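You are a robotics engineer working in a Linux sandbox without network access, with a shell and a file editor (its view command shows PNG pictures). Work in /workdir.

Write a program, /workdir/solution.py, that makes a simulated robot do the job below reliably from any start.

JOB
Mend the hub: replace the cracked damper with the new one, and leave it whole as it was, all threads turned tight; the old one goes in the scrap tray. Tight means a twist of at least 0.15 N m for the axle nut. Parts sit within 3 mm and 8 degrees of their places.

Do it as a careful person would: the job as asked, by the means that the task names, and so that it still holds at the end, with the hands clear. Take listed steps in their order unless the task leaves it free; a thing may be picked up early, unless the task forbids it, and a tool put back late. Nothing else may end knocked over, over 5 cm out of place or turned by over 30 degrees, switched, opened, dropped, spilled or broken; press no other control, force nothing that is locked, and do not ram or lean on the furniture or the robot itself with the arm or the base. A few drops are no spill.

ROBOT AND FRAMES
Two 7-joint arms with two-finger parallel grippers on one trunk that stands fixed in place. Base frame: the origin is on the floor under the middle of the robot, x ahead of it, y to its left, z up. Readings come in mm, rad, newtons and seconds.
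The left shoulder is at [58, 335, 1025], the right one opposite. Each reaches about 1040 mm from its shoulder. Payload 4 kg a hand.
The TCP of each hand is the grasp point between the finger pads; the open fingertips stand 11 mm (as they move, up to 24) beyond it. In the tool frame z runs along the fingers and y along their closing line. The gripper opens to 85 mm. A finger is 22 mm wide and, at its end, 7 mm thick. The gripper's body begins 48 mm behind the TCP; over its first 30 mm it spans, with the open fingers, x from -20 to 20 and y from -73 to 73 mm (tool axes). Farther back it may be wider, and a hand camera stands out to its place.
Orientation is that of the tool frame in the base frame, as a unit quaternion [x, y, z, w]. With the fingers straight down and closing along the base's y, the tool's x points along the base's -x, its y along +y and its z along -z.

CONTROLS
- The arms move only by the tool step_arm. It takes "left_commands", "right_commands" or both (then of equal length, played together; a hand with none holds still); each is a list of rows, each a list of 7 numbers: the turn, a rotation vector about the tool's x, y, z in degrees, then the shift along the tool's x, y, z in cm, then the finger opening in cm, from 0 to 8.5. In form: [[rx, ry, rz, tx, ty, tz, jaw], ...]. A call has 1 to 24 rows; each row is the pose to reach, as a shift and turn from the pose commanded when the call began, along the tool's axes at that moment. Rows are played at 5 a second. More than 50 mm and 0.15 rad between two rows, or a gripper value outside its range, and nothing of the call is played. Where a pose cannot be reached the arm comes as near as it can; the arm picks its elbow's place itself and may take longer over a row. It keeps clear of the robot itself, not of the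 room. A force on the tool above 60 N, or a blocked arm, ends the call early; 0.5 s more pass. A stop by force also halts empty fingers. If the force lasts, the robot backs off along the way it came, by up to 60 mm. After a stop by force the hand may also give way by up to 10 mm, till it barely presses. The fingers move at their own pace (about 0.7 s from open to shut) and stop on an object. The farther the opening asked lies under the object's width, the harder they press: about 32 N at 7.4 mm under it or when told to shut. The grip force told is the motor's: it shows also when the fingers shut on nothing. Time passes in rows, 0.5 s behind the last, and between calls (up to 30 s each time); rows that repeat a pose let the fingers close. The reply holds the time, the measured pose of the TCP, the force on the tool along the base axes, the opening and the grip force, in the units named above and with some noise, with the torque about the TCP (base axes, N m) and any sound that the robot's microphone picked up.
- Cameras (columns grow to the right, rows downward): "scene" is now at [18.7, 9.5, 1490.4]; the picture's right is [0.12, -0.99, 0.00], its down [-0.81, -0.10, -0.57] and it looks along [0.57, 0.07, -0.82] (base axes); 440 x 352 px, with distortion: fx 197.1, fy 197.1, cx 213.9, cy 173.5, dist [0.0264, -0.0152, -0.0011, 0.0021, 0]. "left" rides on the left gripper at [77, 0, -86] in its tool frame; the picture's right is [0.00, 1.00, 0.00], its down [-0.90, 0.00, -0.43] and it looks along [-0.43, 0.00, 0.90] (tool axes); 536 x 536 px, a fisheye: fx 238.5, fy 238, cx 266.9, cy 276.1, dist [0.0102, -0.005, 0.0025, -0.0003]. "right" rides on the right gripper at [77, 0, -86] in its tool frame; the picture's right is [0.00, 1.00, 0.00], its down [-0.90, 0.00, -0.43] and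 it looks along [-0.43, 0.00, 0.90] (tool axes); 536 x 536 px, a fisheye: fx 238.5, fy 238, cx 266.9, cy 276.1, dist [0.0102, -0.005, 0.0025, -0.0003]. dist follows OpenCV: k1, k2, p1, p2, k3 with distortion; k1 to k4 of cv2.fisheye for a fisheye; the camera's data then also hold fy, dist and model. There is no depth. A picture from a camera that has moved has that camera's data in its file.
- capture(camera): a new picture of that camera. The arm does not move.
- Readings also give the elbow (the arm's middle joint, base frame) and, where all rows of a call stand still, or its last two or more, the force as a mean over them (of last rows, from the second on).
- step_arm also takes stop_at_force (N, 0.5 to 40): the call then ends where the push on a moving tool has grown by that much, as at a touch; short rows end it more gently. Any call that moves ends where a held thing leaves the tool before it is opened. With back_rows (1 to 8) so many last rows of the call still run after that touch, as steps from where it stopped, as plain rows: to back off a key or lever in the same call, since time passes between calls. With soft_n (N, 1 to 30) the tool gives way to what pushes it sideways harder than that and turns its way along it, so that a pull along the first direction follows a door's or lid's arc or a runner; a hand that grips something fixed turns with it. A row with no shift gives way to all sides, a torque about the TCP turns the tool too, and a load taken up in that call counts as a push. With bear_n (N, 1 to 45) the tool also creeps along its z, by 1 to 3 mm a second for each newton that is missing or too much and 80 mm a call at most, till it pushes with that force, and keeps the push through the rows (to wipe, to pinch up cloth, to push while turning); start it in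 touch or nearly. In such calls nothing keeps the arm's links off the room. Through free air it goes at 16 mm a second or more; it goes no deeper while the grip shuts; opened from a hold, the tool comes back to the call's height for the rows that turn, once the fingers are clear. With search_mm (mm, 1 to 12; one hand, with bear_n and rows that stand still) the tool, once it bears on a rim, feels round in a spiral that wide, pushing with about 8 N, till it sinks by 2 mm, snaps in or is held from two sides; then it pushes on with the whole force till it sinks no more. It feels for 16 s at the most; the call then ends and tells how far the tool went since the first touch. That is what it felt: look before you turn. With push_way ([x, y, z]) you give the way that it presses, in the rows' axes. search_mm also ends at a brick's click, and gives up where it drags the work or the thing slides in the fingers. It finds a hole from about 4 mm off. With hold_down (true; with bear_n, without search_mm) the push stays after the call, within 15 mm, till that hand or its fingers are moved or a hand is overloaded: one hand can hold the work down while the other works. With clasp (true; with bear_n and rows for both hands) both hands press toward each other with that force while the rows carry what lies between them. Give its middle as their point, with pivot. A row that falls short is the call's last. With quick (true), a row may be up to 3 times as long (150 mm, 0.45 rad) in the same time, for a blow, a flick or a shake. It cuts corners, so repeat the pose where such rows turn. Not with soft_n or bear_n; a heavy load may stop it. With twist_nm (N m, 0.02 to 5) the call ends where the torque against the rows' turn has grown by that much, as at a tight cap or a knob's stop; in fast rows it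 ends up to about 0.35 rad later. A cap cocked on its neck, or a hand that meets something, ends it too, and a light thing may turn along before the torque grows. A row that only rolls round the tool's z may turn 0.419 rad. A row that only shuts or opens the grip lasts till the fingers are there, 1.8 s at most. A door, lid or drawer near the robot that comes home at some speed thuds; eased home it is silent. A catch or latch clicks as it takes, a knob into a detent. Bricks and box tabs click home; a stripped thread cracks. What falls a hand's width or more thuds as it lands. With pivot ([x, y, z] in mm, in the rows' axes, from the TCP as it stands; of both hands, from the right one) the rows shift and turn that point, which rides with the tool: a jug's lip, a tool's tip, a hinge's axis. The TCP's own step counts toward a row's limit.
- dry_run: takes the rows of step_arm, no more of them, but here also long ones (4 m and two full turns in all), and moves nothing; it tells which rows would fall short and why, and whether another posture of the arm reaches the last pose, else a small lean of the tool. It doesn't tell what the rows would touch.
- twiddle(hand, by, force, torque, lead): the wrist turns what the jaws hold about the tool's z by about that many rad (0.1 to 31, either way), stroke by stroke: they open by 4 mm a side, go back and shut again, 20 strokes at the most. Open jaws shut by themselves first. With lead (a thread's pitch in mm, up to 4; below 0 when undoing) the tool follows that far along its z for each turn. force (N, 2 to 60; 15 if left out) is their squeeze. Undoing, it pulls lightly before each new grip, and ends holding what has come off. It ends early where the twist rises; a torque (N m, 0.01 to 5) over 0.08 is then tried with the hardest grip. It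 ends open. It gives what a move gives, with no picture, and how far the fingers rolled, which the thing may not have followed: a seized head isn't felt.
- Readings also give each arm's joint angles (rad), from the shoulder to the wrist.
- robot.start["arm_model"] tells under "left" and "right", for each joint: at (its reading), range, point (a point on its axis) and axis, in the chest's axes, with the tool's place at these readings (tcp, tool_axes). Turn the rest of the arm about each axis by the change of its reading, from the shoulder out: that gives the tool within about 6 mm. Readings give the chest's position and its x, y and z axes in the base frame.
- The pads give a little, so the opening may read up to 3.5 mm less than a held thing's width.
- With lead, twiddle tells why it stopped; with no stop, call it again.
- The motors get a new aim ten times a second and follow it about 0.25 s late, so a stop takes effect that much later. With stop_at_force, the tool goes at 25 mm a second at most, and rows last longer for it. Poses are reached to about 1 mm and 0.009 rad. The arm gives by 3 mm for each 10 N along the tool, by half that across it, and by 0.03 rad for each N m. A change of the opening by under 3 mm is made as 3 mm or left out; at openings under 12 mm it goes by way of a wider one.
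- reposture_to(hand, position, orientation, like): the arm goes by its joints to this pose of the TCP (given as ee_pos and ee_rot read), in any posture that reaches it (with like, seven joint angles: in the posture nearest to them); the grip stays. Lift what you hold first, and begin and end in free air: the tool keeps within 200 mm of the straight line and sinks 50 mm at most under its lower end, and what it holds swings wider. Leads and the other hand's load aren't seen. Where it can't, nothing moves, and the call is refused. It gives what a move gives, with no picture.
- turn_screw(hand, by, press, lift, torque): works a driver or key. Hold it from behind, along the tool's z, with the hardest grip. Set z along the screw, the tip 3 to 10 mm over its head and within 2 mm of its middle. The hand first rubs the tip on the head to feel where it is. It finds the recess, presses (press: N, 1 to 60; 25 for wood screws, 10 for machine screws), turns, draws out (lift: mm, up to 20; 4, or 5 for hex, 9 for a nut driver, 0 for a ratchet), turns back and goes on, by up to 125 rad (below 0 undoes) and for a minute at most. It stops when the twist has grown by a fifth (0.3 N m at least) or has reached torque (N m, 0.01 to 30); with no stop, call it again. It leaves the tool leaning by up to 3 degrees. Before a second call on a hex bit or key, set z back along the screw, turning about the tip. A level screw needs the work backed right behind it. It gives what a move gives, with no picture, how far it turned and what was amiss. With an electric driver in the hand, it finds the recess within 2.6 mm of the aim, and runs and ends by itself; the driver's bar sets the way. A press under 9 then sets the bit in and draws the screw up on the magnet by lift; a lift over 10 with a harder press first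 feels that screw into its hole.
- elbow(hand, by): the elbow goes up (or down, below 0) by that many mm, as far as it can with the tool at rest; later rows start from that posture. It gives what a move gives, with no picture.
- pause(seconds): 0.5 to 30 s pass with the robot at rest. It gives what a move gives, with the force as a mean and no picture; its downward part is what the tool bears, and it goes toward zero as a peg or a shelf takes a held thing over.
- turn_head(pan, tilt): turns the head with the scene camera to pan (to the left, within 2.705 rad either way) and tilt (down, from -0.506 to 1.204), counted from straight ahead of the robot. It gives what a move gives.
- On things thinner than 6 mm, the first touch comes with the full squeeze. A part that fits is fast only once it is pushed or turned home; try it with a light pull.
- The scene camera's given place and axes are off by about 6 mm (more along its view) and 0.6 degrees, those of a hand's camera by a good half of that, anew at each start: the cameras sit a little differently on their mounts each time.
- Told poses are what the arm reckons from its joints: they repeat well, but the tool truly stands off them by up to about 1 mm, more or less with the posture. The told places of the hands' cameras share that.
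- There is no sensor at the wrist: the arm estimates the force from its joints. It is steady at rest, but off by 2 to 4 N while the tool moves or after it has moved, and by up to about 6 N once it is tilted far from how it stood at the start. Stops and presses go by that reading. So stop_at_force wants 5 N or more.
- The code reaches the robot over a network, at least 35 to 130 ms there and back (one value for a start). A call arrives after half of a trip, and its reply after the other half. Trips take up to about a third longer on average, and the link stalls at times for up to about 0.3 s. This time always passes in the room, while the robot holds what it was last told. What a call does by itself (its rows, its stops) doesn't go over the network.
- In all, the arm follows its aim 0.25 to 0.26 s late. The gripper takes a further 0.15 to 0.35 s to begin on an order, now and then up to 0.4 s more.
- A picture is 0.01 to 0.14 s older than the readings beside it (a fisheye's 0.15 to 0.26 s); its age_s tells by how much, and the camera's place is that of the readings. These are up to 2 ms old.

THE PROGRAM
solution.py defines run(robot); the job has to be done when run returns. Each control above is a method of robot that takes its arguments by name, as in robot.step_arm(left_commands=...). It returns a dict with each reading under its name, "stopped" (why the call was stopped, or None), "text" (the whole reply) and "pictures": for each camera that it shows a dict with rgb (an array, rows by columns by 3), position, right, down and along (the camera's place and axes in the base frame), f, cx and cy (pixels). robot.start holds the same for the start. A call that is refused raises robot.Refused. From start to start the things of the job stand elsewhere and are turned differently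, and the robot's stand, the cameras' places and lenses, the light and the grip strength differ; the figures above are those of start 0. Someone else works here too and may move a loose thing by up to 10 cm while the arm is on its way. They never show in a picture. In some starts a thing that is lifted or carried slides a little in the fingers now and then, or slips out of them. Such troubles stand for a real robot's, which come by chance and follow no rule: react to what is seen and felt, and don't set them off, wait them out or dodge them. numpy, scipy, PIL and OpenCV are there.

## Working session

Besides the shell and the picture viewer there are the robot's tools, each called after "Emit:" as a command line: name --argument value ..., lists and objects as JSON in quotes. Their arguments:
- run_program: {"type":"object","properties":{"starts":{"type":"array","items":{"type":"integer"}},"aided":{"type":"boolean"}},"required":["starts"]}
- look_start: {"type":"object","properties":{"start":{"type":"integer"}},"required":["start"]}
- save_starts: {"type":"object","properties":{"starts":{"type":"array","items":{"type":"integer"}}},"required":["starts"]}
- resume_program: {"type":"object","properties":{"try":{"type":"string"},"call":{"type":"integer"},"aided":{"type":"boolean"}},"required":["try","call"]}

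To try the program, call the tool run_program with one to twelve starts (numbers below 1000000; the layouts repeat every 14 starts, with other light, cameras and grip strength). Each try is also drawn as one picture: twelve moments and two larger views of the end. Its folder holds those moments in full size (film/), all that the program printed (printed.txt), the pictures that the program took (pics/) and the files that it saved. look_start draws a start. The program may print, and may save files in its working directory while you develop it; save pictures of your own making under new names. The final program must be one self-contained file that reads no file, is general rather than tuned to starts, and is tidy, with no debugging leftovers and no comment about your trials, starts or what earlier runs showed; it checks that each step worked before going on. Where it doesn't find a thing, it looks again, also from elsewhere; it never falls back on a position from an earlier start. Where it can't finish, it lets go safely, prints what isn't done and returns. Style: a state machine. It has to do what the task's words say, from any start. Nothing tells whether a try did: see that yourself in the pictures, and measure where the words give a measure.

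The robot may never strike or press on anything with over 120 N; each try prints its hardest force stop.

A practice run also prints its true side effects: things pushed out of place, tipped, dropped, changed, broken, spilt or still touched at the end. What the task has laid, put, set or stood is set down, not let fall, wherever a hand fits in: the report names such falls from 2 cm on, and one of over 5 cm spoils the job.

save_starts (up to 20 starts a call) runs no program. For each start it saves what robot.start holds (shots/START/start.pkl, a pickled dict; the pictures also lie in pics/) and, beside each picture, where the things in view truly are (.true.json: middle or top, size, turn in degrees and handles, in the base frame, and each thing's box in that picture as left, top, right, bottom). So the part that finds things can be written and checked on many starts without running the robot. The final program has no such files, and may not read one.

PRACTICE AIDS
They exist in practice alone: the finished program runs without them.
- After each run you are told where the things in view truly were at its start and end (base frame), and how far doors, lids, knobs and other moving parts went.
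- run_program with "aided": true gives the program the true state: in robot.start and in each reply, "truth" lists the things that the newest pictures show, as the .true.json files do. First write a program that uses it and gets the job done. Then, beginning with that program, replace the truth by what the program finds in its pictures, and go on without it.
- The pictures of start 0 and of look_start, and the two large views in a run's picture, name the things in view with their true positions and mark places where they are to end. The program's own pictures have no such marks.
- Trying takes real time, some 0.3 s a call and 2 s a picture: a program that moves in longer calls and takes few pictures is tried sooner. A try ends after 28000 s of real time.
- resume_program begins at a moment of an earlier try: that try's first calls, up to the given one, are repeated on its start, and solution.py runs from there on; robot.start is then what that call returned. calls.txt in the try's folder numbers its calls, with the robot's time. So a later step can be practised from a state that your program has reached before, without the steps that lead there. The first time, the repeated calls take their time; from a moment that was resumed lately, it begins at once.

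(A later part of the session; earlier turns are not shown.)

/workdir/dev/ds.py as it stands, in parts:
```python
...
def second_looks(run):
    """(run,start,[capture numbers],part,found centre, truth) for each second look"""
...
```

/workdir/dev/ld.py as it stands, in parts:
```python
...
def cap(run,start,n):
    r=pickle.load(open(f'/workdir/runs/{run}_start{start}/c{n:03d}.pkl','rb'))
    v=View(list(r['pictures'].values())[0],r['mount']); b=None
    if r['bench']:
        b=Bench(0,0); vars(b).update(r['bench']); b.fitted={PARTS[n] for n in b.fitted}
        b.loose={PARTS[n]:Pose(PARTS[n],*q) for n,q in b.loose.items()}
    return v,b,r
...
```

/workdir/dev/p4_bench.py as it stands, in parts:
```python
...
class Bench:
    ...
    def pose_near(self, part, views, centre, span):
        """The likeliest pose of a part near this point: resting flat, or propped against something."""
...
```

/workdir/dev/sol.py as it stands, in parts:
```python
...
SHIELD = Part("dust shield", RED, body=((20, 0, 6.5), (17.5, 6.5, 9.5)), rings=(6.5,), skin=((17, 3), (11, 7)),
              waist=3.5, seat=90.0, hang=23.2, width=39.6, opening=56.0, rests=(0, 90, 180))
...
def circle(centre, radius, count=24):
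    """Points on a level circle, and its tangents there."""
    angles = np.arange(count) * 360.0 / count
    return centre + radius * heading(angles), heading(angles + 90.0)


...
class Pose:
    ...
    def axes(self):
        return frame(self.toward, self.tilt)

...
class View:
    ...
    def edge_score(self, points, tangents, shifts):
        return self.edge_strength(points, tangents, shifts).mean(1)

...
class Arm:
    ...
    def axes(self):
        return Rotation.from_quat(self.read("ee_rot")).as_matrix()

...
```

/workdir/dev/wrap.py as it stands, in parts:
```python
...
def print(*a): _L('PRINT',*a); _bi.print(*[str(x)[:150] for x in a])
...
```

```bash
cd /workdir/dev; sed -n 1,330p p5_job.py
```

```text
# ---------------------------------------------------------------- the job

class Job:
    """The state machine. Each state is a method that returns the next one, or None at the end."""

    def __init__(self, robot):
        self.robot = robot
        self.arms = [Arm(robot, hand) for hand in ("left", "right")]
        self.bench = None
        self.views = [View(picture) for picture in robot.start["pictures"].values()]
        self.part = None            # the part that the present state works on
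        self.held = None            # the part in the fingers
        self.askew = None           # (its pose, the hand's pose) if it was not taken in the working grip
        self.misfit = False         # it would not go home in this grip
        self.lost = {}              # for each missing part, where it was last known to be
        self.hub_yaw = None         # the hand's yaw for work on the axle
        self.carrier_yaw = None     # the carrier's yaw as it was found
        self.grip_yaw = {}          # the hand's yaw when it set each part down
        self.shunned = []           # spots where a part could not be set down
        self.nut_turns = 0.0        # how far the nut stands off its seat, in turns
        self.nut_tight = self.finished = False
        self.troubles = self.head_turns = 0

    def run(self):
        state = self.find_hub
        for _ in range(MAX_STATES):
            try:
                state = state()
            except Trouble as trouble:
                print(f"{state.__name__}: {trouble}")
                self.troubles += 1
                state = self.recover if self.troubles <= MAX_TROUBLES else None
            if state is None:
                break
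        self.leave()

    # -- helpers: moving

    def travel_height(self):
        hang = FINGER_REACH + 8.0
        if self.held:
            hang = self.held.hang + (0.7 * self.held.radius + 5.0 if self.askew else 0.0)
        return self.bench.origin[2] + AXLE_TOP + hang + 10.0

    def rise(self):
        """Straight up, as far as the arm's reach allows, to where the hand clears the axle."""
        arm, z = self.arm, self.travel_height()
        for height in (min(z, arm.ceiling()), z):
            if arm.aim[2] < height - 1.0:
                point = arm.within_reach(at_height(arm.aim, height), arm.yaw, arm.lean)
                arm.move(point, step=12.0 if self.held else 30.0)

    def travel(self, point, yaw, jaw=None, lean=0.0):
        """Up, across above everything with the fingers down, into the lean and down to the point."""
        arm = self.arm
        if arm.spare_reach(point, yaw, lean) < -0.5:
            raise Trouble("that place is out of reach")
        self.rise()
        if arm.lean:
            arm.move(arm.within_reach(arm.aim), lean=0.0, step=15.0)
        over = at_height(point, max(point[2], self.travel_height()))
        arm.move(arm.within_reach(over), yaw, 0.0, jaw, step=25.0 if self.held else 35.0)
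        if lean:
            arm.move(arm.within_reach(over, yaw, lean), lean=lean, step=15.0)
        if np.linalg.norm(arm.aim - point) > 1.0:
            arm.move(point, step=20.0)

    def look_round(self, place=None):
        """Three pictures from above a place (the axle, if none), with the wrist turned between them."""
        arm, bench, views = self.arm, self.bench, []
        point = at_height(bench.origin if place is None else place, self.travel_height())
        point = arm.within_reach(point + heading(bench.yaw) * min(0.0, bench.leaflet_distance(point) - 85.0))
        side = 1.0 if arm.wrist_angle(point, arm.yaw) > 0 else -1.0
        for wrist in (110.0 * side, 0.0, -110.0 * side):
            self.travel(point, arm.yaw_for_wrist(point, wrist), None if self.held else 85.0)
            views.append(arm.look(clear=-0.47 if self.held is CARRIER else 0.05))
        return views

    def stand_aside(self, arm):
        wrist = np.clip(arm.wrist_angle(arm.aim, arm.yaw), -130.0, 130.0)
        arm.move(arm.home, arm.yaw_for_wrist(arm.home, wrist), 0.0)

    # -- helpers: planning

    def merit(self, tcp, yaw, lean, opening, skip):
        """How good a pose of the hand is, by the room round it and the wrist's ease; and that room."""
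        gap = self.bench.hand_clearance(tcp, hand_axes(yaw, lean), opening, skip)
        strain = self.arm.strain(tcp, yaw)
        return min(gap, 15.0) - 0.02 * strain - max(0.0, strain - 135.0), gap

    def roomiest_yaw(self, tcp, yaws, opening, skip):
        return max(yaws, key=lambda yaw: self.merit(tcp, yaw, 0.0, opening, skip))

    def seat_yaw(self, part):
        """On a damper the jaws close along the ring, which keeps the hand off the axle."""
        if part in (OLD, NEW):
            inward = self.bench.pocket + 180.0
            return inward if self.arm.strain(self.bench.seat(part), inward) < 125.0 else self.bench.pocket
        return self.hub_yaw

    def parking_spot(self, part, keep_clear):
        """The roomiest place on the mat for a part that the hand reaches with its fingers down."""
        points, gap, inset = self.bench.free_spots(part, keep_clear)
        spare = self.arm.spare_reach(points + (PLATE_TOP + part.hang) * UP)
        if not (spare >= 0).any():
            self.shunned = []
            raise Trouble(f"there is no room for the {part.name}")
        merit = np.minimum(gap, 25.0) + 0.15 * np.minimum(inset, 40.0) + 0.1 * np.minimum(spare, 50.0)
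        merit -= 0.01 * level_distance(points, self.bench.origin)
        return points[np.where(spare >= 0, merit, -np.inf).argmax()]

    def room_for_carrier(self, part):
        """The spots to keep clear when this part is set down."""
        if part is not CARRIER and CARRIER in self.bench.fitted and NEW not in self.bench.fitted:
            return self.shunned + [(self.parking_spot(CARRIER, self.shunned), CARRIER.radius)]
        return self.shunned

    @staticmethod
    def righting(pose, yaw, lean):
        """For a grip at this yaw and lean: the lean that rights the part most, and the tilt that is left."""
        axis, period = pose.axes[:, 2], 180.0 if pose.part.reversible else 360.0
        if abs(axis @ heading(yaw + 90.0)) > 0.5:
            return lean, pose.tilt
        tip = np.degrees(np.arctan2(axis @ heading(yaw), axis[2])) % period
        finals = [(np.clip(lean - t, LEAST_LEAN / 2, MOST_LEAN), t) for t in (tip, tip - period)]
        return min(((final, abs(t + final - lean)) for final, t in finals), key=lambda option: option[1])

    def awkward_grip(self, pose):
        """The best way to take a part as it lies: the TCP's place, the yaw and the lean."""
        part, options = pose.part, []
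        step = 15.0 if min(pose.tilt, 180.0 - pose.tilt) < 9.0 else 90.0 if part.reversible and pose.tilt > 70.0 else 180.0
        for yaw in pose.toward + np.arange(0.0, 360.0, step):
            for lean in np.arange(LEAST_LEAN, 41.0, 5.0):
                axes = hand_axes(yaw, lean)
                # The fingertips stop just short of what the part rests on, or of the carrier's plate.
                up, room = (pose.axes[:, 2], part.waist - CARRIER_PLATE) if part is CARRIER else (UP, part.depth(pose.tilt))
                slant = axes[:, 0] @ up
                aside = min(FINGER_HALF * abs(slant), 5.0) * np.sign(slant)
                bite = min((room - 1.5 - FINGER_HALF * abs(slant) + aside * slant) / max(-axes[:, 2] @ up, 0.1), 8.0)
                tcp = pose.centre + axes @ [aside, 0.0, bite - fingertip_reach(part.width)]
                if bite > -1.5 and self.arm.spare_reach(tcp + 25.0 * UP, yaw, lean) > 0:
                    final, left = self.righting(pose, yaw, lean)
                    merit, gap = self.merit(tcp, yaw, lean, part.opening, part)
                    merit = min(merit, 6.0) + min(bite, 4.0) - 0.15 * max(left - 15.0, 0.0) - 0.04 * (abs(lean) + abs(final))
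                    options += [(merit, tcp, yaw, lean)] if gap > -1.0 else []
        if not options:
            raise Trouble(f"the fingers cannot get at the {part.name} where it lies")
        return max(options, key=lambda option: option[0])[1:]

    # -- helpers: gripping

    def grasp(self, part, tcp, top):
        """From above the part, whose top is at this height: sink round it, shut the jaws and lift it."""
        arm = self.arm
        arm.move(at_height(tcp, min(arm.aim[2], top + FINGER_REACH + 5.0)), step=20.0)
        touched = arm.feel_down(tcp[2], step=2.5)
        if touched > tcp[2] + 2.5:
            raise Trouble(f"the fingers came down on something at the {part.name}")
        arm.set_jaws(0.0)
        if not (arm.gripping and part.width - 4.0 < arm.width < part.width + 9.0):
            raise Trouble(f"the jaws did not shut on the {part.name}")
        self.lift(part)

    def lift(self, part):
        arm = self.arm
        self.held = part
        self.bench.fitted.discard(part)
        self.bench.loose.pop(part, None)
        arm.move(arm.aim + 20.0 * UP, step=5.0)
        self.rise()
        if not arm.gripping:
            raise Trouble(f"the {part.name} did not come along")

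    def let_go(self):
        """Open the jaws; the part counts as lost until it is seen or felt in its place."""
        part = self.held
        self.lost[part] = self.arm.position
        self.held, self.askew, self.misfit = None, None, False
        self.arm.set_jaws(part.opening)

    def lose(self, part):
        if part in self.bench.loose:
            self.lost[part] = self.bench.loose.pop(part).centre

    def note(self, pose):
        self.bench.loose[pose.part] = pose
        self.lost.pop(pose.part, None)

    def see_standing(self, part, foot, span):
        """Look closely for a part that should stand near `foot`: its pose, or None."""
        view = self.arm.look()
        if part is not CARRIER:
            pose = self.bench.refine(Pose.standing(part, foot), [view], (span, span, 0))
            return pose if pose.score > CLEAR_FIT else None
        plate, yaw, score = fit_sprocket(view, foot + CARRIER_PLATE * UP, (span, span, 0), np.arange(0.0, 45.0, 3.0))
        pose = Pose.standing(part, plate - CARRIER_PLATE * UP)
        return replace(pose, toward=bolt_yaw(view, plate, yaw), score=score) if score > HOLES_FIT else None

    def set_down(self, foot):
        """From above: stand the held part here, and see that it stays. False if something is in the way."""
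        arm, part = self.arm, self.held
        tcp = foot + part.hang * UP
        arm.move(tcp + 35.0 * UP, step=20.0)
        if arm.feel_down(tcp[2] + 11.0, step=4.0) > tcp[2] + 13.0 or arm.feel_down(tcp[2] - 5.0) > tcp[2] + 8.0:
            self.rise()
            return False
        self.grip_yaw[part] = arm.yaw
        self.let_go()
        arm.move(arm.within_reach(tcp + LOOK_HEIGHT * UP), step=15.0)
        pose = self.see_standing(part, foot, 8.0)
        if pose:
            self.note(pose)
        return True

    def reach_nut(self):
        """Bring the fingers round the nut, at the height that its turns have brought it to."""
        arm = self.arm
        lift = THREAD_PITCH * np.clip(self.nut_turns, 0.0, THREAD_TURNS)
        tcp = self.bench.seat(NUT) + (NUT.hang - 0.5 + lift) * UP
        if np.linalg.norm(arm.aim - tcp) < 10.0:
            arm.move(tcp)
            return
        self.travel(tcp + 20.0 * UP, self.hub_yaw, NUT.opening)
        if arm.feel_down(tcp[2], step=2.5) > tcp[2] + 2.5:
            raise Trouble("the fingers came down on something at the nut")

    # -- states: finding things

    def find_hub(self):
        for guess in hub_candidates(self.views):
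            arm, other = sorted(self.arms, key=lambda a: level_distance(guess, a.shoulder))
            self.arm = arm
            self.stand_aside(other)
            arm.take_posture(arm.home)
            stand = guess - 80.0 * heading(bearing(guess - arm.shoulder))
            stand = arm.within_reach(at_height(stand, BENCH_GUESS + 330.0))
            arm.move(stand, arm.yaw_for_wrist(stand), jaw=85.0)
            overview = arm.look()
            for middle in hub_candidates([overview]):
                plate, yaw, score = fit_sprocket(overview, middle, (12, 12, 12), np.arange(0.0, 45.0, 3.0))
                if score > FAINT_FIT:
                    self.bench, self.views = Bench(plate - PLATE_TOP * UP, yaw), [overview]
                    return self.measure_hub
        return self.look_elsewhere

    def look_elsewhere(self):
        pans = (0.0, 0.8, -0.8)
        if self.head_turns == len(pans):
            return None
        for arm in self.arms:
            self.stand_aside(arm)
        self.robot.turn_head(pan=pans[self.head_turns], tilt=0.9)
        self.head_turns += 1
        self.views = [View(self.robot.capture(camera=name)["pictures"][name]) for name in ("scene", "left", "right")]
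        return self.find_hub

    def measure_hub(self):
        """Fix the hub's place and the camera's mount from all round, and the height by touch."""
        arm, bench = self.arm, self.bench
        views = self.look_round() + self.views
        sightings = []
        for view in views:
            plate, yaw, _ = fit_sprocket(view, bench.above(PLATE_TOP), (14, 14, 8), [bench.yaw])
            sightings += sight_holes(view, plate, yaw)
        if len(sightings) < 16:
            raise Trouble("the sprocket's holes do not show well")
        _, plate, yaw, _ = calibrate(sightings, bench.above(PLATE_TOP), bench.yaw, 20.0)
        yaws = bolt_yaw(views[1], plate, yaw) + 90.0 * np.arange(4)
        self.hub_yaw = self.carrier_yaw = min(yaws, key=lambda y: arm.strain(plate, y))

        top = plate[2] - PLATE_TOP + AXLE_TOP + FINGER_REACH
        arm.move(at_height(plate, top + 18.0), self.hub_yaw, jaw=0.0)
        touched = arm.feel_down(top - 20.0)
        arm.move(at_height(plate, touched + 18.0))
        if touched < top - 17.0:
            raise Trouble("the axle was not felt")
        arm.mount, plate, _, misfit = calibrate(sightings, plate + (touched - top) * UP, yaw, 0.05)
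        if misfit > 1.0:
            raise Trouble("the views of the hub disagree")
        bench.origin, bench.yaw = plate - PLATE_TOP * UP, self.hub_yaw
        bench.measure_mat(views)
        self.lost[NEW] = bench.origin
        self.take_stock(views)
        return self.choose

    def take_stock(self, views):
        """Bring the places of the tray and the loose parts up to date, and go after the lost ones."""
        bench = self.bench
        bench.find_tray(views)
        for part, pose in list(bench.loose.items()):
            if 0.0 < bench.refine(pose, views, (3, 3, 0), (1.0,)).score < FAINT_FIT:
                self.lose(part)
        for part in sorted(self.lost, key=lambda p: -p.radius):
            for guess in bench.guesses(part, views)[:3]:
                pose = bench.pose_near(part, self.look_round(guess.centre), guess.centre, 8.0)
                if pose.score > CLEAR_FIT:
                    self.note(pose)
                    break

    def survey(self):
        """Look for what is missing: first where it was, then from all over the mat."""
        bench = self.bench
        corners = bench.origin + grid(*np.transpose([bench.low + 60.0, bench.high - 60.0])) @ frame(bench.yaw).T
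        for place in [*self.lost.values(), bench.origin, *corners]:
            self.take_stock(self.look_round(place))
            if bench.tray and not self.lost:
                return self.choose
        self.troubles += MAX_TROUBLES // 2
        raise Trouble(f"not found: {', '.join(part.name for part in self.lost) or 'scrap tray'}")

    def find_cracked(self):
        """With the carrier off: which of the four dampers is the brown, cracked one."""
        arm, bench = self.arm, self.bench
        self.travel(at_height(bench.origin, self.travel_height()), self.hub_yaw, jaw=85.0)
        view = arm.look()
        stump = replace(OLD, body=((OLD.radius, HUB_FACE - OLD.seat, OLD.height),))
        dampers = []
        for direction in self.carrier_yaw + 45.0 + 90.0 * np.arange(4):
            foot = bench.above(OLD.seat) + POCKET_RING * heading(direction)
            points, tangents = Pose.standing(stump, foot).outline(view.eye)
            foot = foot + best_shift(lambda s: view.edge_score(points, tangents, s), (3, 3, 0))[0]
            red = np.median(view.colours(circle(foot + OLD.height * UP, 11.0)[0])[:, 1])
            dampers.append((red, wrap(bearing(foot - bench.origin) - direction), direction))
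        dampers.sort()
        if dampers[-1][0] - dampers[-2][0] < 0.08:
            self.hub_yaw = min((self.hub_yaw - 90.0, self.hub_yaw + 90.0), key=lambda y: arm.strain(bench.origin, y))
            raise Trouble("no damper stands out as the cracked one")
        turn = float(np.median([d[1] for d in dampers]))
        self.carrier_yaw += turn
```

```bash
cd /workdir/dev; sed -n 331,600p p5_job.py; cat wrap.py; cat ed.py; cat ld.py; cat lg.py
```

```text
        bench.pocket = dampers[-1][2] + turn
        return self.choose

    # -- states: handling

    def choose(self):
        """The next step, from where the parts are."""
        bench = self.bench
        if self.askew:
            return self.stand_up
        if self.lost or bench.tray is None:
            return self.survey
        scrapped = OLD in bench.loose and bench.in_tray(bench.loose[OLD])
        strays = [part for part, pose in bench.loose.items() if not (part is OLD and scrapped)
                  and (pose.tilt or pose.bottom > bench.origin[2] + 2.0)]
        if NEW in bench.fitted and scrapped:
            wanted = next((part for part in STACK if part not in bench.fitted), None)
        elif OLD in bench.fitted:
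            wanted = next((part for part in STACK[::-1] if part in bench.fitted), OLD)
        else:
            wanted = NEW if scrapped else OLD
        self.part = self.held or next(iter(strays), wanted)
        if self.held:
            if self.held is not wanted or self.misfit or strays or OLD in bench.fitted:
                return self.park
            return self.scrap if wanted is OLD else self.fit
        if self.part is None:
            return self.check if self.nut_tight else self.tighten
        if self.part in bench.loose:
            return self.rescue if bench.loose[self.part].tilt else self.fetch
        if self.part is OLD and bench.pocket is None:
            return self.find_cracked
        return self.undo_nut if self.part is NUT else self.take_off

    def undo_nut(self):
        for attempt in range(6):
            self.reach_nut()
            stop, turns = self.arm.twiddle(-1, 0.6 + 0.3 * attempt)
            self.nut_turns += turns
            if "come off" in stop:
                self.lift(NUT)
                return self.choose
        raise Trouble("the nut does not come off")

    def take_off(self):
        part, bench = self.part, self.bench
        if part is CARRIER:
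            self.take_stock(self.look_round())
        foot = bench.seat(part)
        self.travel(at_height(foot, self.travel_height()), self.seat_yaw(part), part.opening)
        self.grasp(part, foot + part.hang * UP, foot[2] + part.height)
        return self.choose

    def park(self):
        """Set the held part down on a free spot of the mat."""
        arm, part = self.arm, self.held
        spot = self.parking_spot(part, self.room_for_carrier(part))
        yaws = [self.hub_yaw] if part is CARRIER else self.hub_yaw + np.arange(0.0, 360.0, 15.0)
        yaw = self.roomiest_yaw(spot + part.hang * UP, yaws, part.opening, part)
        self.travel(at_height(spot, self.bench.hover_height(part)), yaw)
        bare = True
        if part is not CARRIER:
            view = arm.look(clear=-0.06)
            ground = spot + grid(*[np.linspace(-1.0, 1.0, 21) * (part.radius + 4.0)] * 2)
            bare = np.percentile(view.sharpness(ground) * view.covers(ground), 98.5) < 9.0
        if bare and self.set_down(spot):
            return self.choose
        self.shunned.append((spot, 10.0))
        return self.survey

    def fetch(self):
        """Look closely at a part that stands upright, and pick it up in the working grip."""
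        arm, bench, part = self.arm, self.bench, self.part
        foot = bench.loose[part].foot
        tcp = foot + part.hang * UP
        on_axle = level_distance(foot, bench.origin) < 4.0
        period = 360.0 if part is CARRIER or on_axle else 60.0 if part is NUT else 15.0
        yaws = (self.hub_yaw if on_axle else self.grip_yaw.get(part, self.hub_yaw)) + np.arange(0.0, 360.0, period)
        yaw = self.roomiest_yaw(tcp, yaws, part.opening, part)
        cramped = not on_axle and bench.hand_clearance(tcp, hand_axes(yaw), part.opening, part) < 0.0
        if cramped or arm.spare_reach(tcp + 25.0 * UP) < 0.0:
            return self.rescue
        self.travel(arm.within_reach(tcp + LOOK_HEIGHT * UP), yaw, part.opening)
        pose = self.see_standing(part, foot, 12.0)
        if pose is None:
            self.lose(part)
            return self.choose
        self.note(pose)
        if level_distance(pose.foot, foot) > 6.0:
            return self.fetch
        if part is CARRIER:
            arm.move(yaw=arm.yaw + wrap(pose.toward - arm.yaw, 90.0))
        foot = at_height(bench.origin, foot[2]) if on_axle else pose.foot
        self.grasp(part, foot + part.hang * UP, foot[2] + part.height)
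        return self.choose

    def rescue(self):
        """Pick up a part that is tipped over, hemmed in or far off, with the hand leaning as needed."""
        arm, part = self.arm, self.part
        pose = self.bench.loose[part]
        tcp, yaw, lean = self.awkward_grip(pose)
        self.travel(tcp + 25.0 * UP + max(0.0, min(35.0, arm.spare_reach(tcp + 25.0 * UP, yaw, lean))) * UP,
                    yaw, part.opening, lean)
        self.askew = (pose, tcp, yaw, lean)
        self.grasp(part, tcp, pose.centre[2] + min(part.radius, 20.0))
        return self.choose

    def stand_up(self):
        """Set a part that is held askew down on the mat, as nearly upright as the hand can lean."""
        arm, bench, part = self.arm, self.bench, self.held
        pose, gripped, yaw, lean = self.askew
        final, tilt = self.righting(pose, yaw, lean)
        offset = (gripped - pose.centre) @ hand_axes(yaw, lean)
        tips = (offset + hand_shape(part.width)[0]) @ hand_axes(0.0, final).T
        height = max(part.depth(tilt), -tips[:, 2].min())
        options = []
        for spot, gap, inset in list(zip(*bench.free_spots(part, self.room_for_carrier(part))))[::7]:
            if arm.spare_reach(spot + (PLATE_TOP + part.hang) * UP) > 0:
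                inward = bearing(arm.shoulder - spot)
                for swing in (-90.0, -60.0, 60.0, 90.0) if abs(final) > 30.0 else (-90.0, -45.0, 0.0, 45.0, 90.0):
                    tcp = spot + height * UP + hand_axes(inward + swing, final) @ offset
                    roomy = min(bench.hand_clearance(tcp, hand_axes(inward + swing, final), part.opening, part), 20.0)
                    spare = arm.spare_reach(at_height(tcp, self.travel_height()), inward + swing, final)
                    merit = roomy + 0.3 * min(gap, 30.0) + 0.3 * min(inset, 50.0) - 0.03 * abs(spare - 170.0)
                    options += [(merit, tcp, inward + swing)] if roomy > 2.0 and spare > 0 else []
        if not options:
            self.shunned = []
            raise Trouble(f"there is no room to stand the {part.name} up")
        _, tcp, yaw = max(options, key=lambda option: option[0])
        self.travel(tcp + 35.0 * UP, yaw, lean=final)
        if arm.feel_down(tcp[2] - 3.0) > tcp[2] + 14.0:
            self.shunned.append((tcp, 25.0))
            raise Trouble(f"the {part.name} met something above the mat")
        self.let_go()
        return self.choose

    def scrap(self):
        """Stand the cracked damper in the middle of the tray."""
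        arm, bench = self.arm, self.bench
        middle, along = bench.tray
        tcp = middle + (TRAY_FLOOR + OLD.hang) * UP
        yaw = self.roomiest_yaw(tcp, along + 90.0 * np.arange(4), OLD.opening, None)
        self.travel(arm.within_reach(tcp + (LOOK_HEIGHT + 20.0) * UP), yaw)
        if not (bench.tray_floor_shows(arm.look(clear=-0.06)) and self.set_down(middle + TRAY_FLOOR * UP)):
            bench.tray = None
        return self.choose

    def fit(self):
        """Lower the held part onto the axle, or into the pocket, till it is home."""
        arm, bench, part = self.arm, self.bench, self.held
        seat = bench.seat(part) + (THREAD_PITCH * THREAD_TURNS if part is NUT else 0.0) * UP
        mouth = bench.origin[2] + {NEW: HUB_FACE, CARRIER: AXLE_TOP - 14.0}.get(part, AXLE_TOP)
        self.travel(at_height(seat, self.travel_height()), self.seat_yaw(part))
        self.misfit = True
        offset, turn = self.see_carrier_held() if part is CARRIER else (np.zeros(3), 0.0)
        tcp = seat + part.hang * UP - frame(turn) @ offset
        entry = mouth + tcp[2] - seat[2]
        arm.move(at_height(tcp, min(arm.aim[2], entry + 16.0)), arm.yaw + turn, step=20.0)
        z = arm.feel_down(entry - 6.0)
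        if z > entry - 3.0:
            z = arm.feel_for_hole()
        if tcp[2] + 22.0 < z < entry - 3.0:
            arm.feel_down(tcp[2] + 20.0, step=4.0)
        z = arm.feel_down(tcp[2] - 4.0)
        if part is CARRIER and tcp[2] + 8.0 < z < tcp[2] + 22.0:
            arm.wiggle()
            z = arm.feel_down(tcp[2] - 4.0)
        if z > tcp[2] + (5.0 if part is NUT else 8.0):
            raise Trouble(f"the {part.name} stopped {z - tcp[2]:.0f} mm short of its seat")
        if part is not NUT:
            self.let_go()
            return self.feel_seat
        self.held, self.misfit, self.nut_turns = None, False, THREAD_TURNS
        bench.fitted.add(NUT)
        return self.choose

    def see_carrier_held(self):
        """The carrier's offset in the fingers, and the turn that brings its pins over the dampers."""
        arm = self.arm
        plate = arm.position + (CARRIER_PLATE - CARRIER.hang) * UP
        yaws = arm.yaw + np.arange(-21.0, 22.0, 3.0)
        seen, yaw, score = fit_sprocket(arm.look(), plate, (8, 8, 8), yaws, facing=arm.yaw + 180.0)
        if score < CLEAR_FIT:
            raise Trouble("the sprocket does not show in the fingers")
        return seen - plate, wrap(self.carrier_yaw - yaw, 90.0)

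    def feel_seat(self):
        """Touch the top of the part just fitted, to feel that it is there and fully down."""
        arm, part = self.arm, self.part
        top = self.bench.seat(part)[2] + part.height + FINGER_REACH
        arm.move(at_height(arm.aim, top + 11.0), step=10.0)
        arm.set_jaws(2 * AXLE_RADIUS + 5.0)
        proud = arm.feel_down(top - 5.0) - top
        arm.move(at_height(arm.aim, top + 11.0))
        if abs(proud) > 2.0:
            raise Trouble(f"the {part.name} is felt {proud:+.0f} mm off its seat")
        del self.lost[part]
        self.bench.fitted.add(part)
        return self.choose

    def tighten(self):
        """Run the nut down; it is tight when the twist rises after the thread's full length."""
        for _ in range(4):
            self.reach_nut()
            stop, turns = self.arm.twiddle(1, NUT_TORQUE)
            self.nut_turns -= turns
            if "torque" in stop:
                self.nut_tight = self.nut_turns < 1.0
                return self.choose if self.nut_tight else self.undo_nut
        self.bench.fitted.discard(NUT)
        self.lost[NUT] = self.bench.origin
        raise Trouble("the nut turns without getting tight")

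    def check(self):
        """Let go of the nut, and see once more that the cracked damper is in the tray."""
        self.arm.set_jaws(NUT.opening)
        self.take_stock(self.look_round())
        self.finished = not self.lost and self.bench.in_tray(self.bench.loose[OLD])
        return None if self.finished else self.choose

    def recover(self):
        """After a trouble: free the fingers, get clear, and doubt the part that was being handled."""
        arm = self.arm
        if self.bench is None or self.bench.white is None:
            return self.look_elsewhere
        if self.held and not arm.gripping:
            self.let_go()
        if not self.held and self.part:
            self.askew = None
            arm.set_jaws(max(self.part.opening, arm.width))
            self.lose(self.part)
        self.rise()
        return self.choose

    def leave(self):
        """Set down what is still held, take the hand away and say how things stand."""
        for step in (self.unload, self.rise, lambda: self.stand_aside(self.arm)) if self.bench else ():
            try:
                step()
            except Trouble as trouble:
                print(f"leaving: {trouble}")
        if self.finished:
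            print("The hub is mended.")
            return
        fitted = self.bench.fitted if self.bench else {OLD, *STACK}
        undone = [f"the {part.name} is not fitted" for part in (NEW, *STACK) if part not in fitted]
        undone += ["the nut is not tightened"] * (not self.nut_tight)
        undone += ["the cracked damper has not been seen in the tray at the end"]
        print(f"Not done: {'; '.join(undone)}.")

    def unload(self):
        for _ in range(3):
            if self.held and self.arm.gripping:
                (self.stand_up if self.askew else self.park)()
        if not (self.held and self.arm.gripping):
            self.arm.set_jaws(max(self.arm.width, NUT.opening))


def run(robot):
    Job(robot).run()


# ======== test wrapper
import pickle as _pk, time as _tm, builtins as _bi, traceback as _tb
DROPS=@DROPS@
_log=None
def _L(*a): _bi.print(*a,file=_log,flush=True)
def print(*a): _L('PRINT',*a); _bi.print(*[str(x)[:150] for x in a])
def _fmt(x):
    if isinstance(x,Pose): return f"<{x.part.name} {np.round(x.centre,1)} to {x.toward:.0f} tilt {x.tilt:.0f} s {x.score:.2f}>"
    if isinstance(x,Part): return x.name
    if isinstance(x,np.ndarray): return str(np.round(x,3 if x.size==6 else 1)) if x.size<7 else '[..]'
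    if isinstance(x,float): return f'{x:.2f}'
    if isinstance(x,(list,tuple)): return '('+', '.join(_fmt(y) for y in x[:5])+')'
    if isinstance(x,View): return 'V'
    return str(x)[:40]
class _Guard:
    def __init__(s,r,calls=1100,secs=1500):
        s._r=r; s._n=0; s._max=calls; s._t=_tm.time()+secs; s.start=r.start; s.Refused=r.Refused; s._last={}; s.job=None
        s.rng=np.random.default_rng(int(r.start['pictures']['scene']['rgb'].sum())+DROPS); s.drops=0; s.next=s.rng.integers(1,4); s.lifts=0
    def inject(s,kw):
        j=s.job; key=j.arm.hand+'_commands'
        if not DROPS or s.drops>=4 or not j.held or j.askew or key not in kw or len(kw)>1: return None
        if s.state not in ('park','fit','scrap') or s.lifts<s.next: return None
        rows=kw[key]; P=[j.arm.aim+j.arm.aim_axes@(10*np.array(r[3:6])) for r in rows]
        if np.linalg.norm((P[-1]-P[0])[:2])<40: return None
        d=level_distance(np.array(P),j.bench.origin); want=s.rng.uniform(15,110) if j.held is not CARRIER else s.rng.uniform(110,200)
        i=int(np.argmin(abs(d-want))); rows=[list(r) for r in rows[:i+1]]; rows.append(rows[-1][:6]+[j.held.opening/10])
        s.drops+=1; s.next=s.lifts+s.rng.integers(2,4); _L('INJECT',j.held.name,np.round(d[i])); _bi.print('inject',j.held.name,round(d[i]))
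        return {key:rows}
    def __getattr__(s,k):
        f=getattr(s._r,k)
        def g(**kw):
            s._n+=1
            if s._n>s._max or _tm.time()>s._t: raise SystemExit('watchdog')
            inj=s.inject(kw) if k=='step_arm' else None
            r=f(**(inj or kw))
            if inj: r=dict(r,stopped='the held thing left the tool (injected)')
            if k=='capture':
                b=s.job.bench
                _pk.dump(dict(r,state=s._last,mount=s.job.arm.mount,bench=b and dict(vars(b),fitted=[p.name for p in b.fitted],loose={p.name:(q.centre,q.toward,q.tilt) for p,q in b.loose.items()}),lost=[p.name for p in s.job.lost],held=s.job.held and s.job.held.name),open(f'c{s._n:03d}.pkl','wb'))
                _L(s._n,'capture',[(t['name'],t['centre'],t['yaw'],t['tilt']) for t in r.get('truth',[]) if 'centre' in t and any(n in t['name'] for n in ('damper','axle','shield','carrier','tray'))])
            else:
                s._last={a:b for a,b in r.items() if a!='pictures'}
                h=kw.get('hand') or ('left' if 'left_commands' in kw else 'right')
                ex=[t[:110] for t in r['text'].split('\n') if not t.startswith(('left_','right_','clock','chest','head','left joints allow','right joints allow'))]
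                if h+'_ee_pos' in r: _L(s._n,k,h,r['clock'],r[h+'_ee_pos'],'F',r[h+'_force'],'Tz',r[h+'_wrist_torque'][2],'w',r[h+'_gripper_width'],r[h+'_grip_force'],'j',np.round(r[h+'_joint angles'][2:],2).tolist(),'el',r[h+'_elbow'][2],ex)
            return r
        return g
_run=run
def run(robot):
    global _log
    _log=open('log.txt','w'); g=_Guard(robot); t=_tm.time(); seq=[]
    def state(f,n):
        def w(self):
            g.job=self; g.state=n; _L('==',n,self.part.name if self.part else '',g._n)
            if n in('survey','rescue'): seq.append(n)
            return f(self)
        w.__name__=n; return w
    for n in 'find_hub look_elsewhere measure_hub survey find_cracked undo_nut take_off park fetch rescue stand_up scrap fit feel_seat tighten check recover leave'.split(): setattr(Job,n,state(getattr(Job,n),n))
    def trace(c,n,args=True):
        f=getattr(c,n) if c else globals()[n]
        def w(*a,**k):
            t0=_tm.process_time(); r=f(*a,**k)
            if n=='lift': g.lifts+=1
            _L('   .',n,_fmt(a[1:]) if args else '','->',_fmt(r),f'{_tm.process_time()-t0:.1f}s'); return r
        setattr(c,n,w) if c else globals().__setitem__(n,w)
    for n in 'see_standing note awkward_grip parking_spot see_carrier_held set_down lift'.split(): trace(Job,n)
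    for n in 'guesses find_tray tray_floor_shows'.split(): trace(Bench,n,False)
    for n in 'feel_down feel_for_hole wiggle twiddle'.split(): trace(Arm,n)
    trace(None,'calibrate',False)
    _pn=Bench.pose_near
    def pn(self,part,views,centre,span):
        r=_pn(self,part,views,centre,span)
        if span>7: _L('   . second look',_fmt(r))
        return r
    Bench.pose_near=pn
    try: _run(g)
    except Exception: _L(_tb.format_exc()); _bi.print(_tb.format_exc()[-700:])
    _bi.print('calls',g._n,'real',round(_tm.time()-t),'surveys',seq.count('survey'),'rescues',seq.count('rescue'))
def sub(f,*pairs):
    p='/workdir/dev/'+f; s=open(p).read()
    for a,b in zip(pairs[::2],pairs[1::2]):
        assert s.count(a)==1,(f,s.count(a),a)
        s=s.replace(a,b)
    open(p,'w').write(s)
import sys,glob,pickle,re,time; sys.path.insert(0,'/workdir/dev')
from sol import *
import vw,dr
PARTS={p.name:p for p in (NUT,SPACER,SHIELD,CARRIER,OLD,NEW)}
def fmt(x): return f"<{np.round(x.centre,1)} to {x.toward:.0f} tilt {x.tilt:.0f} s {x.score:.2f}>"
def cap(run,start,n):
    r=pickle.load(open(f'/workdir/runs/{run}_start{start}/c{n:03d}.pkl','rb'))
    v=View(list(r['pictures'].values())[0],r['mount']); b=None
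    if r['bench']:
        b=Bench(0,0); vars(b).update(r['bench']); b.fitted={PARTS[n] for n in b.fitted}
        b.loose={PARTS[n]:Pose(PARTS[n],*q) for n,q in b.loose.items()}
    return v,b,r
def caps(run,start): return sorted(int(f[-7:-4]) for f in glob.glob(f'/workdir/runs/{run}_start{start}/c[0-9]*.pkl'))
def tr(r,part):
    n=part.name.replace('new ','')
    return [(np.array(t['centre']),t['yaw'],t['tilt']) for t in r.get('truth',[]) if t['name']==n and 'centre' in t]
import sys,re,ast
# lg.py run start [from-marker-count] [lines] [name]: compact log from the n-th INJECT on
f=f'/workdir/runs/{sys.argv[1]}_start{sys.argv[2]}/log.txt'; k=sys.argv[3] if len(sys.argv)>3 else '1'; N=int(sys.argv[4]) if len(sys.argv)>4 else 40
full=len(sys.argv)>5
L=open(f).read().split('\n')
i=[n for n,l in enumerate(L) if l.startswith('INJECT')][int(k)-1] if k.isdigit() else next(n for n,l in enumerate(L) if k in l)-6
name=None; out=[]; last=None
for n,l in enumerate(L):
    m=re.match(r'INJECT (\D+) \d|== \w+ (\D+) \d',l)
    if m: name=(m[1] or m[2]).strip().replace('new ','')
    if n<i: continue
    m=re.match(r'(\d+) capture (.*)',l)
    if m:
        t=[x[1:] for x in ast.literal_eval(m[2]) if x[0]==name]
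        if t and t!=last: out.append(f'{m[1]} truth {t}'); last=t
    elif re.match(r'\d+ ',l):
        if full: out.append(l[:200])
    elif 'find_tray -> True' not in l and 'parking_spot' not in l: out.append(l[:250])
print('\n'.join(out[:N]))
```

```bash
cd /workdir/dev; cat t9.py; cat ds.py; cat dr.py; ls ../runs | tail -30
```

```text
from ds import *
rows=[]
for run,s,ns,p,c,tilt,sc,t in second_looks('018'):
    if p is not SHIELD or not t or t[0][2]>750 or t[0][2]<700: continue
    C=[cap(run,s,n) for n in ns]; V=[x[0] for x in C]; b=C[0][1]
    res=[]
    def sc(tilt,kind):
        pose=Pose(SHIELD,at_height(c,b.origin[2]+SHIELD.depth(tilt)),0,tilt)
        def f(sh):
            tot=0
            for v in V:
                P,T=pose.outline(v.eye); loc=(P-pose.foot)@pose.axes; r=np.hypot(loc[:,0],loc[:,1])
                keep=np.abs(r-17.5)>0.1 if kind==0 else np.abs(r-17.5)+np.abs(loc[:,2]-6.5)>0.1
                tot=tot+v.shape_score(P[keep],T[keep],sh)
            return tot/3
        sh,s_=best_shift(f,(2,2,0),(1,0.25)); return s_,pose.centre+sh
    (a,ca),(f,cf)=sc(0,0),sc(180,0)
    # ring edge at r=17.5 on the upper face, and tint step across it
    top=at_height(ca,b.origin[2]+9.5)
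    ring=[np.mean([v.edge_score(*circle(top,r,36),np.zeros((1,3)))[0] for v in V]) for r in (12,15.5,16.5,17.5)]
    step=[]
    for v in V:
        i=v.colours(circle(top,15,48)[0]); o=v.colours(circle(top-1.0*UP,18.5,48)[0]); step.append(np.abs(i-o)[:,:2].mean(0))
    rows.append((t[2],s,round(a/f,3),np.round(ring,2),np.round(np.mean(step,0),3)))
for r in sorted(rows,key=lambda r:r[:2])[::2]: print(*r)
from ld import *
import ast
def second_looks(run):
    """(run,start,[capture numbers],part,found centre, truth) for each second look"""
    out=[]
    for d in sorted(glob.glob(f'/workdir/runs/{run}_start*')):
        s=int(re.findall(r'\d+$',d)[0]); ns=[]; T=[]
        for l in open(d+'/log.txt'):
            m=re.match(r'(\d+) capture (.*)',l)
            if m: ns.append(int(m[1])); T.append(ast.literal_eval(m[2]))
            m=re.match(r'\s+\. second look <(\D+?) \[(.*?)\] to (\S+) tilt (\S+) s (\S+)>',l)
            if m:
                c=np.array(m[2].split(),float); nm=m[1].replace('new ','')
                t=[x[1:] for tt in T[-3:] for x in tt if x[0]==nm]
                t=min(t,key=lambda x:np.linalg.norm(c-x[0])) if t else None
                out.append((run,s,ns[-3:],PARTS[m[1]],c,float(m[4]),float(m[5]),t))
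    return out
if __name__=='__main__':
    seen=set()
    for run,s,ns,p,c,tilt,sc,t in second_looks(sys.argv[1]):
        key=(s,p.name,tuple(np.round(c/4)),tilt,t and t[2])
        if key in seen or (p is NEW and ns[0]<25) or (p is SHIELD and s in (2,3,4,5) and ns[0]>170): continue
        seen.add(key); print(s,ns[0],p.name,c,tilt,sc,'| truth',t and (np.round(c-t[0],1),t[2]))
import numpy as np, cv2
def crop(view,pose,half=45,scale=3,shows=None):
    c=view.project(pose.centre); im=view.picture['rgb']
    M=np.array([[scale,0,-(c[0]-half)*scale],[0,scale,-(c[1]-half)*scale]],float)
    out=cv2.warpAffine(im,M,(2*half*scale,)*2,flags=cv2.INTER_CUBIC).copy()
    for p in view.project(pose.outline(view.eye)[0]):
        q=M@np.r_[p,1]; cv2.circle(out,(int(round(q[0])),int(round(q[1]))),1,(0,255,0),-1)
    cv2.putText(out,f'{pose.score:.2f} t{pose.tilt:.0f}',(4,16),0,0.55,(255,255,0),1)
    return out
015_start1
015_start3
015_start5
016_start0
016_start11
016_start4
017_start0
017_start1
017_start10
017_start11
017_start2
017_start3
017_start4
017_start5
017_start6
017_start7
017_start8
017_start9
018_start0
018_start1
018_start10
018_start11
018_start2
018_start3
018_start4
018_start5
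018_start6
018_start7
018_start8
018_start9
```

```bash
cd /workdir/dev; cat > t10.py <<'E'
from ds import *
rows=[]; seen=set()
for run,s,ns,p,c,tilt,sc,t in second_looks('018'):
    if p is not SHIELD or not t or t[0][2]<700: continue
    key=(s,tuple(np.round(c/6)),t[2])
    if key in seen: continue
    seen.add(key)
    C=[cap(run,s,n) for n in ns]; V=[x[0] for x in C]; b=C[0][1]
    pose=b.pose_near(SHIELD,V,c,4.0)
    axis=pose.axes[:,2]; axes=pose.axes*np.sign(axis[2])
    top=pose.foot+SHIELD.height/2*(axis+axes[:,2])
    ring=[]
    for r in (11,12,13,14.5,15.5,16.5):
        P,T=circle(np.zeros(3),r,36)
        ring.append(np.mean([v.edge_score(top+P@axes.T,T@axes.T,np.zeros((1,3)))[0] for v in V]))
    print(s,ns[0],'truth',t[2],round(t[0][2]),'found',round(pose.tilt),round(pose.score,2),np.round(ring,2),round(ring[4]/ring[1],2))
E
timeout 550 python3 t10.py | sort -k4,4n | awk 'NR<70'
```

```text
2 160 truth 0 745 found 180 0.54 [0.07 0.06 0.07 0.12 0.25 0.36] 3.92
2 374 truth 0 745 found 180 0.54 [0.08 0.07 0.08 0.13 0.26 0.38] 3.51
2 498 truth 0 745 found 180 0.55 [0.07 0.07 0.07 0.14 0.27 0.37] 3.76
2 99 truth 0 745 found 180 0.55 [0.07 0.07 0.07 0.12 0.23 0.34] 3.47
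3 151 truth 0 745 found 180 0.51 [0.06 0.06 0.06 0.12 0.24 0.35] 4.44
3 209 truth 0 745 found 180 0.53 [0.05 0.05 0.05 0.11 0.24 0.35] 5.08
3 269 truth 0 745 found 180 0.54 [0.05 0.04 0.05 0.13 0.26 0.36] 5.74
3 511 truth 0 745 found 180 0.54 [0.05 0.05 0.06 0.13 0.26 0.36] 4.76
4 104 truth 0 745 found 180 0.51 [0.05 0.05 0.06 0.13 0.25 0.35] 5.12
4 168 truth 0 745 found 180 0.51 [0.06 0.05 0.06 0.15 0.26 0.36] 5.35
4 232 truth 0 745 found 180 0.53 [0.06 0.05 0.06 0.15 0.26 0.36] 5.46
4 421 truth 0 745 found 180 0.52 [0.06 0.05 0.05 0.13 0.25 0.35] 5.25
4 546 truth 0 745 found 180 0.52 [0.06 0.05 0.06 0.13 0.25 0.35] 4.87
5 107 truth 0 745 found 180 0.53 [0.05 0.05 0.06 0.13 0.26 0.37] 4.93
5 136 truth 0 745 found 180 0.52 [0.06 0.05 0.06 0.12 0.25 0.36] 4.85
5 196 truth 0 745 found 180 0.53 [0.06 0.05 0.05 0.12 0.24 0.35] 5.1
5 255 truth 0 745 found 180 0.53 [0.06 0.05 0.06 0.13 0.28 0.37] 5.21
5 316 truth 0 745 found 180 0.53 [0.05 0.05 0.05 0.12 0.24 0.34] 4.74
5 376 truth 0 745 found 180 0.53 [0.06 0.05 0.06 0.12 0.24 0.34] 4.79
5 438 truth 0 745 found 180 0.51 [0.06 0.05 0.06 0.13 0.23 0.33] 4.68
5 500 truth 0 745 found 180 0.52 [0.06 0.06 0.06 0.13 0.25 0.35] 4.29
5 76 truth 0 745 found 180 0.52 [0.06 0.06 0.06 0.12 0.24 0.35] 3.95
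3 122 truth 170 822 found 171 0.47 [0.05 0.06 0.06 0.06 0.06 0.06] 1.05
2 129 truth 180 745 found 180 0.53 [0.07 0.07 0.07 0.07 0.1  0.18] 1.43
2 191 truth 180 745 found 180 0.53 [0.07 0.08 0.08 0.08 0.1  0.17] 1.23
2 253 truth 180 745 found 180 0.53 [0.08 0.08 0.07 0.07 0.1  0.17] 1.24
2 315 truth 180 745 found 180 0.53 [0.07 0.07 0.07 0.07 0.1  0.17] 1.33
2 405 truth 180 745 found 180 0.53 [0.06 0.07 0.08 0.07 0.09 0.16] 1.27
3 179 truth 180 745 found 180 0.54 [0.05 0.06 0.06 0.06 0.09 0.16] 1.56
3 239 truth 180 745 found 180 0.53 [0.05 0.06 0.06 0.06 0.08 0.16] 1.43
3 299 truth 180 745 found 180 0.52 [0.05 0.06 0.06 0.06 0.08 0.15] 1.37
3 359 truth 180 745 found 180 0.53 [0.05 0.06 0.06 0.07 0.09 0.16] 1.59
3 480 truth 180 745 found 180 0.53 [0.06 0.06 0.06 0.06 0.08 0.15] 1.38
4 136 truth 180 745 found 180 0.51 [0.05 0.06 0.06 0.06 0.09 0.17] 1.64
4 264 truth 180 745 found 180 0.5 [0.07 0.06 0.06 0.07 0.11 0.19] 1.9
4 326 truth 180 745 found 180 0.52 [0.05 0.06 0.06 0.07 0.1  0.18] 1.78
4 453 truth 180 745 found 180 0.51 [0.05 0.05 0.06 0.06 0.09 0.17] 1.83
4 75 truth 180 745 found 180 0.5 [0.06 0.06 0.06 0.07 0.09 0.16] 1.49
5 167 truth 180 745 found 180 0.52 [0.06 0.06 0.06 0.07 0.09 0.16] 1.47
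5 226 truth 180 745 found 180 0.52 [0.06 0.06 0.06 0.07 0.08 0.16] 1.37
5 345 truth 180 745 found 180 0.52 [0.05 0.06 0.07 0.07 0.09 0.16] 1.5
5 407 truth 180 745 found 180 0.51 [0.06 0.06 0.06 0.06 0.09 0.16] 1.39
5 469 truth 180 745 found 180 0.52 [0.06 0.06 0.06 0.07 0.09 0.17] 1.45
5 531 truth 180 745 found 180 0.51 [0.06 0.06 0.06 0.07 0.1  0.18] 1.63
```

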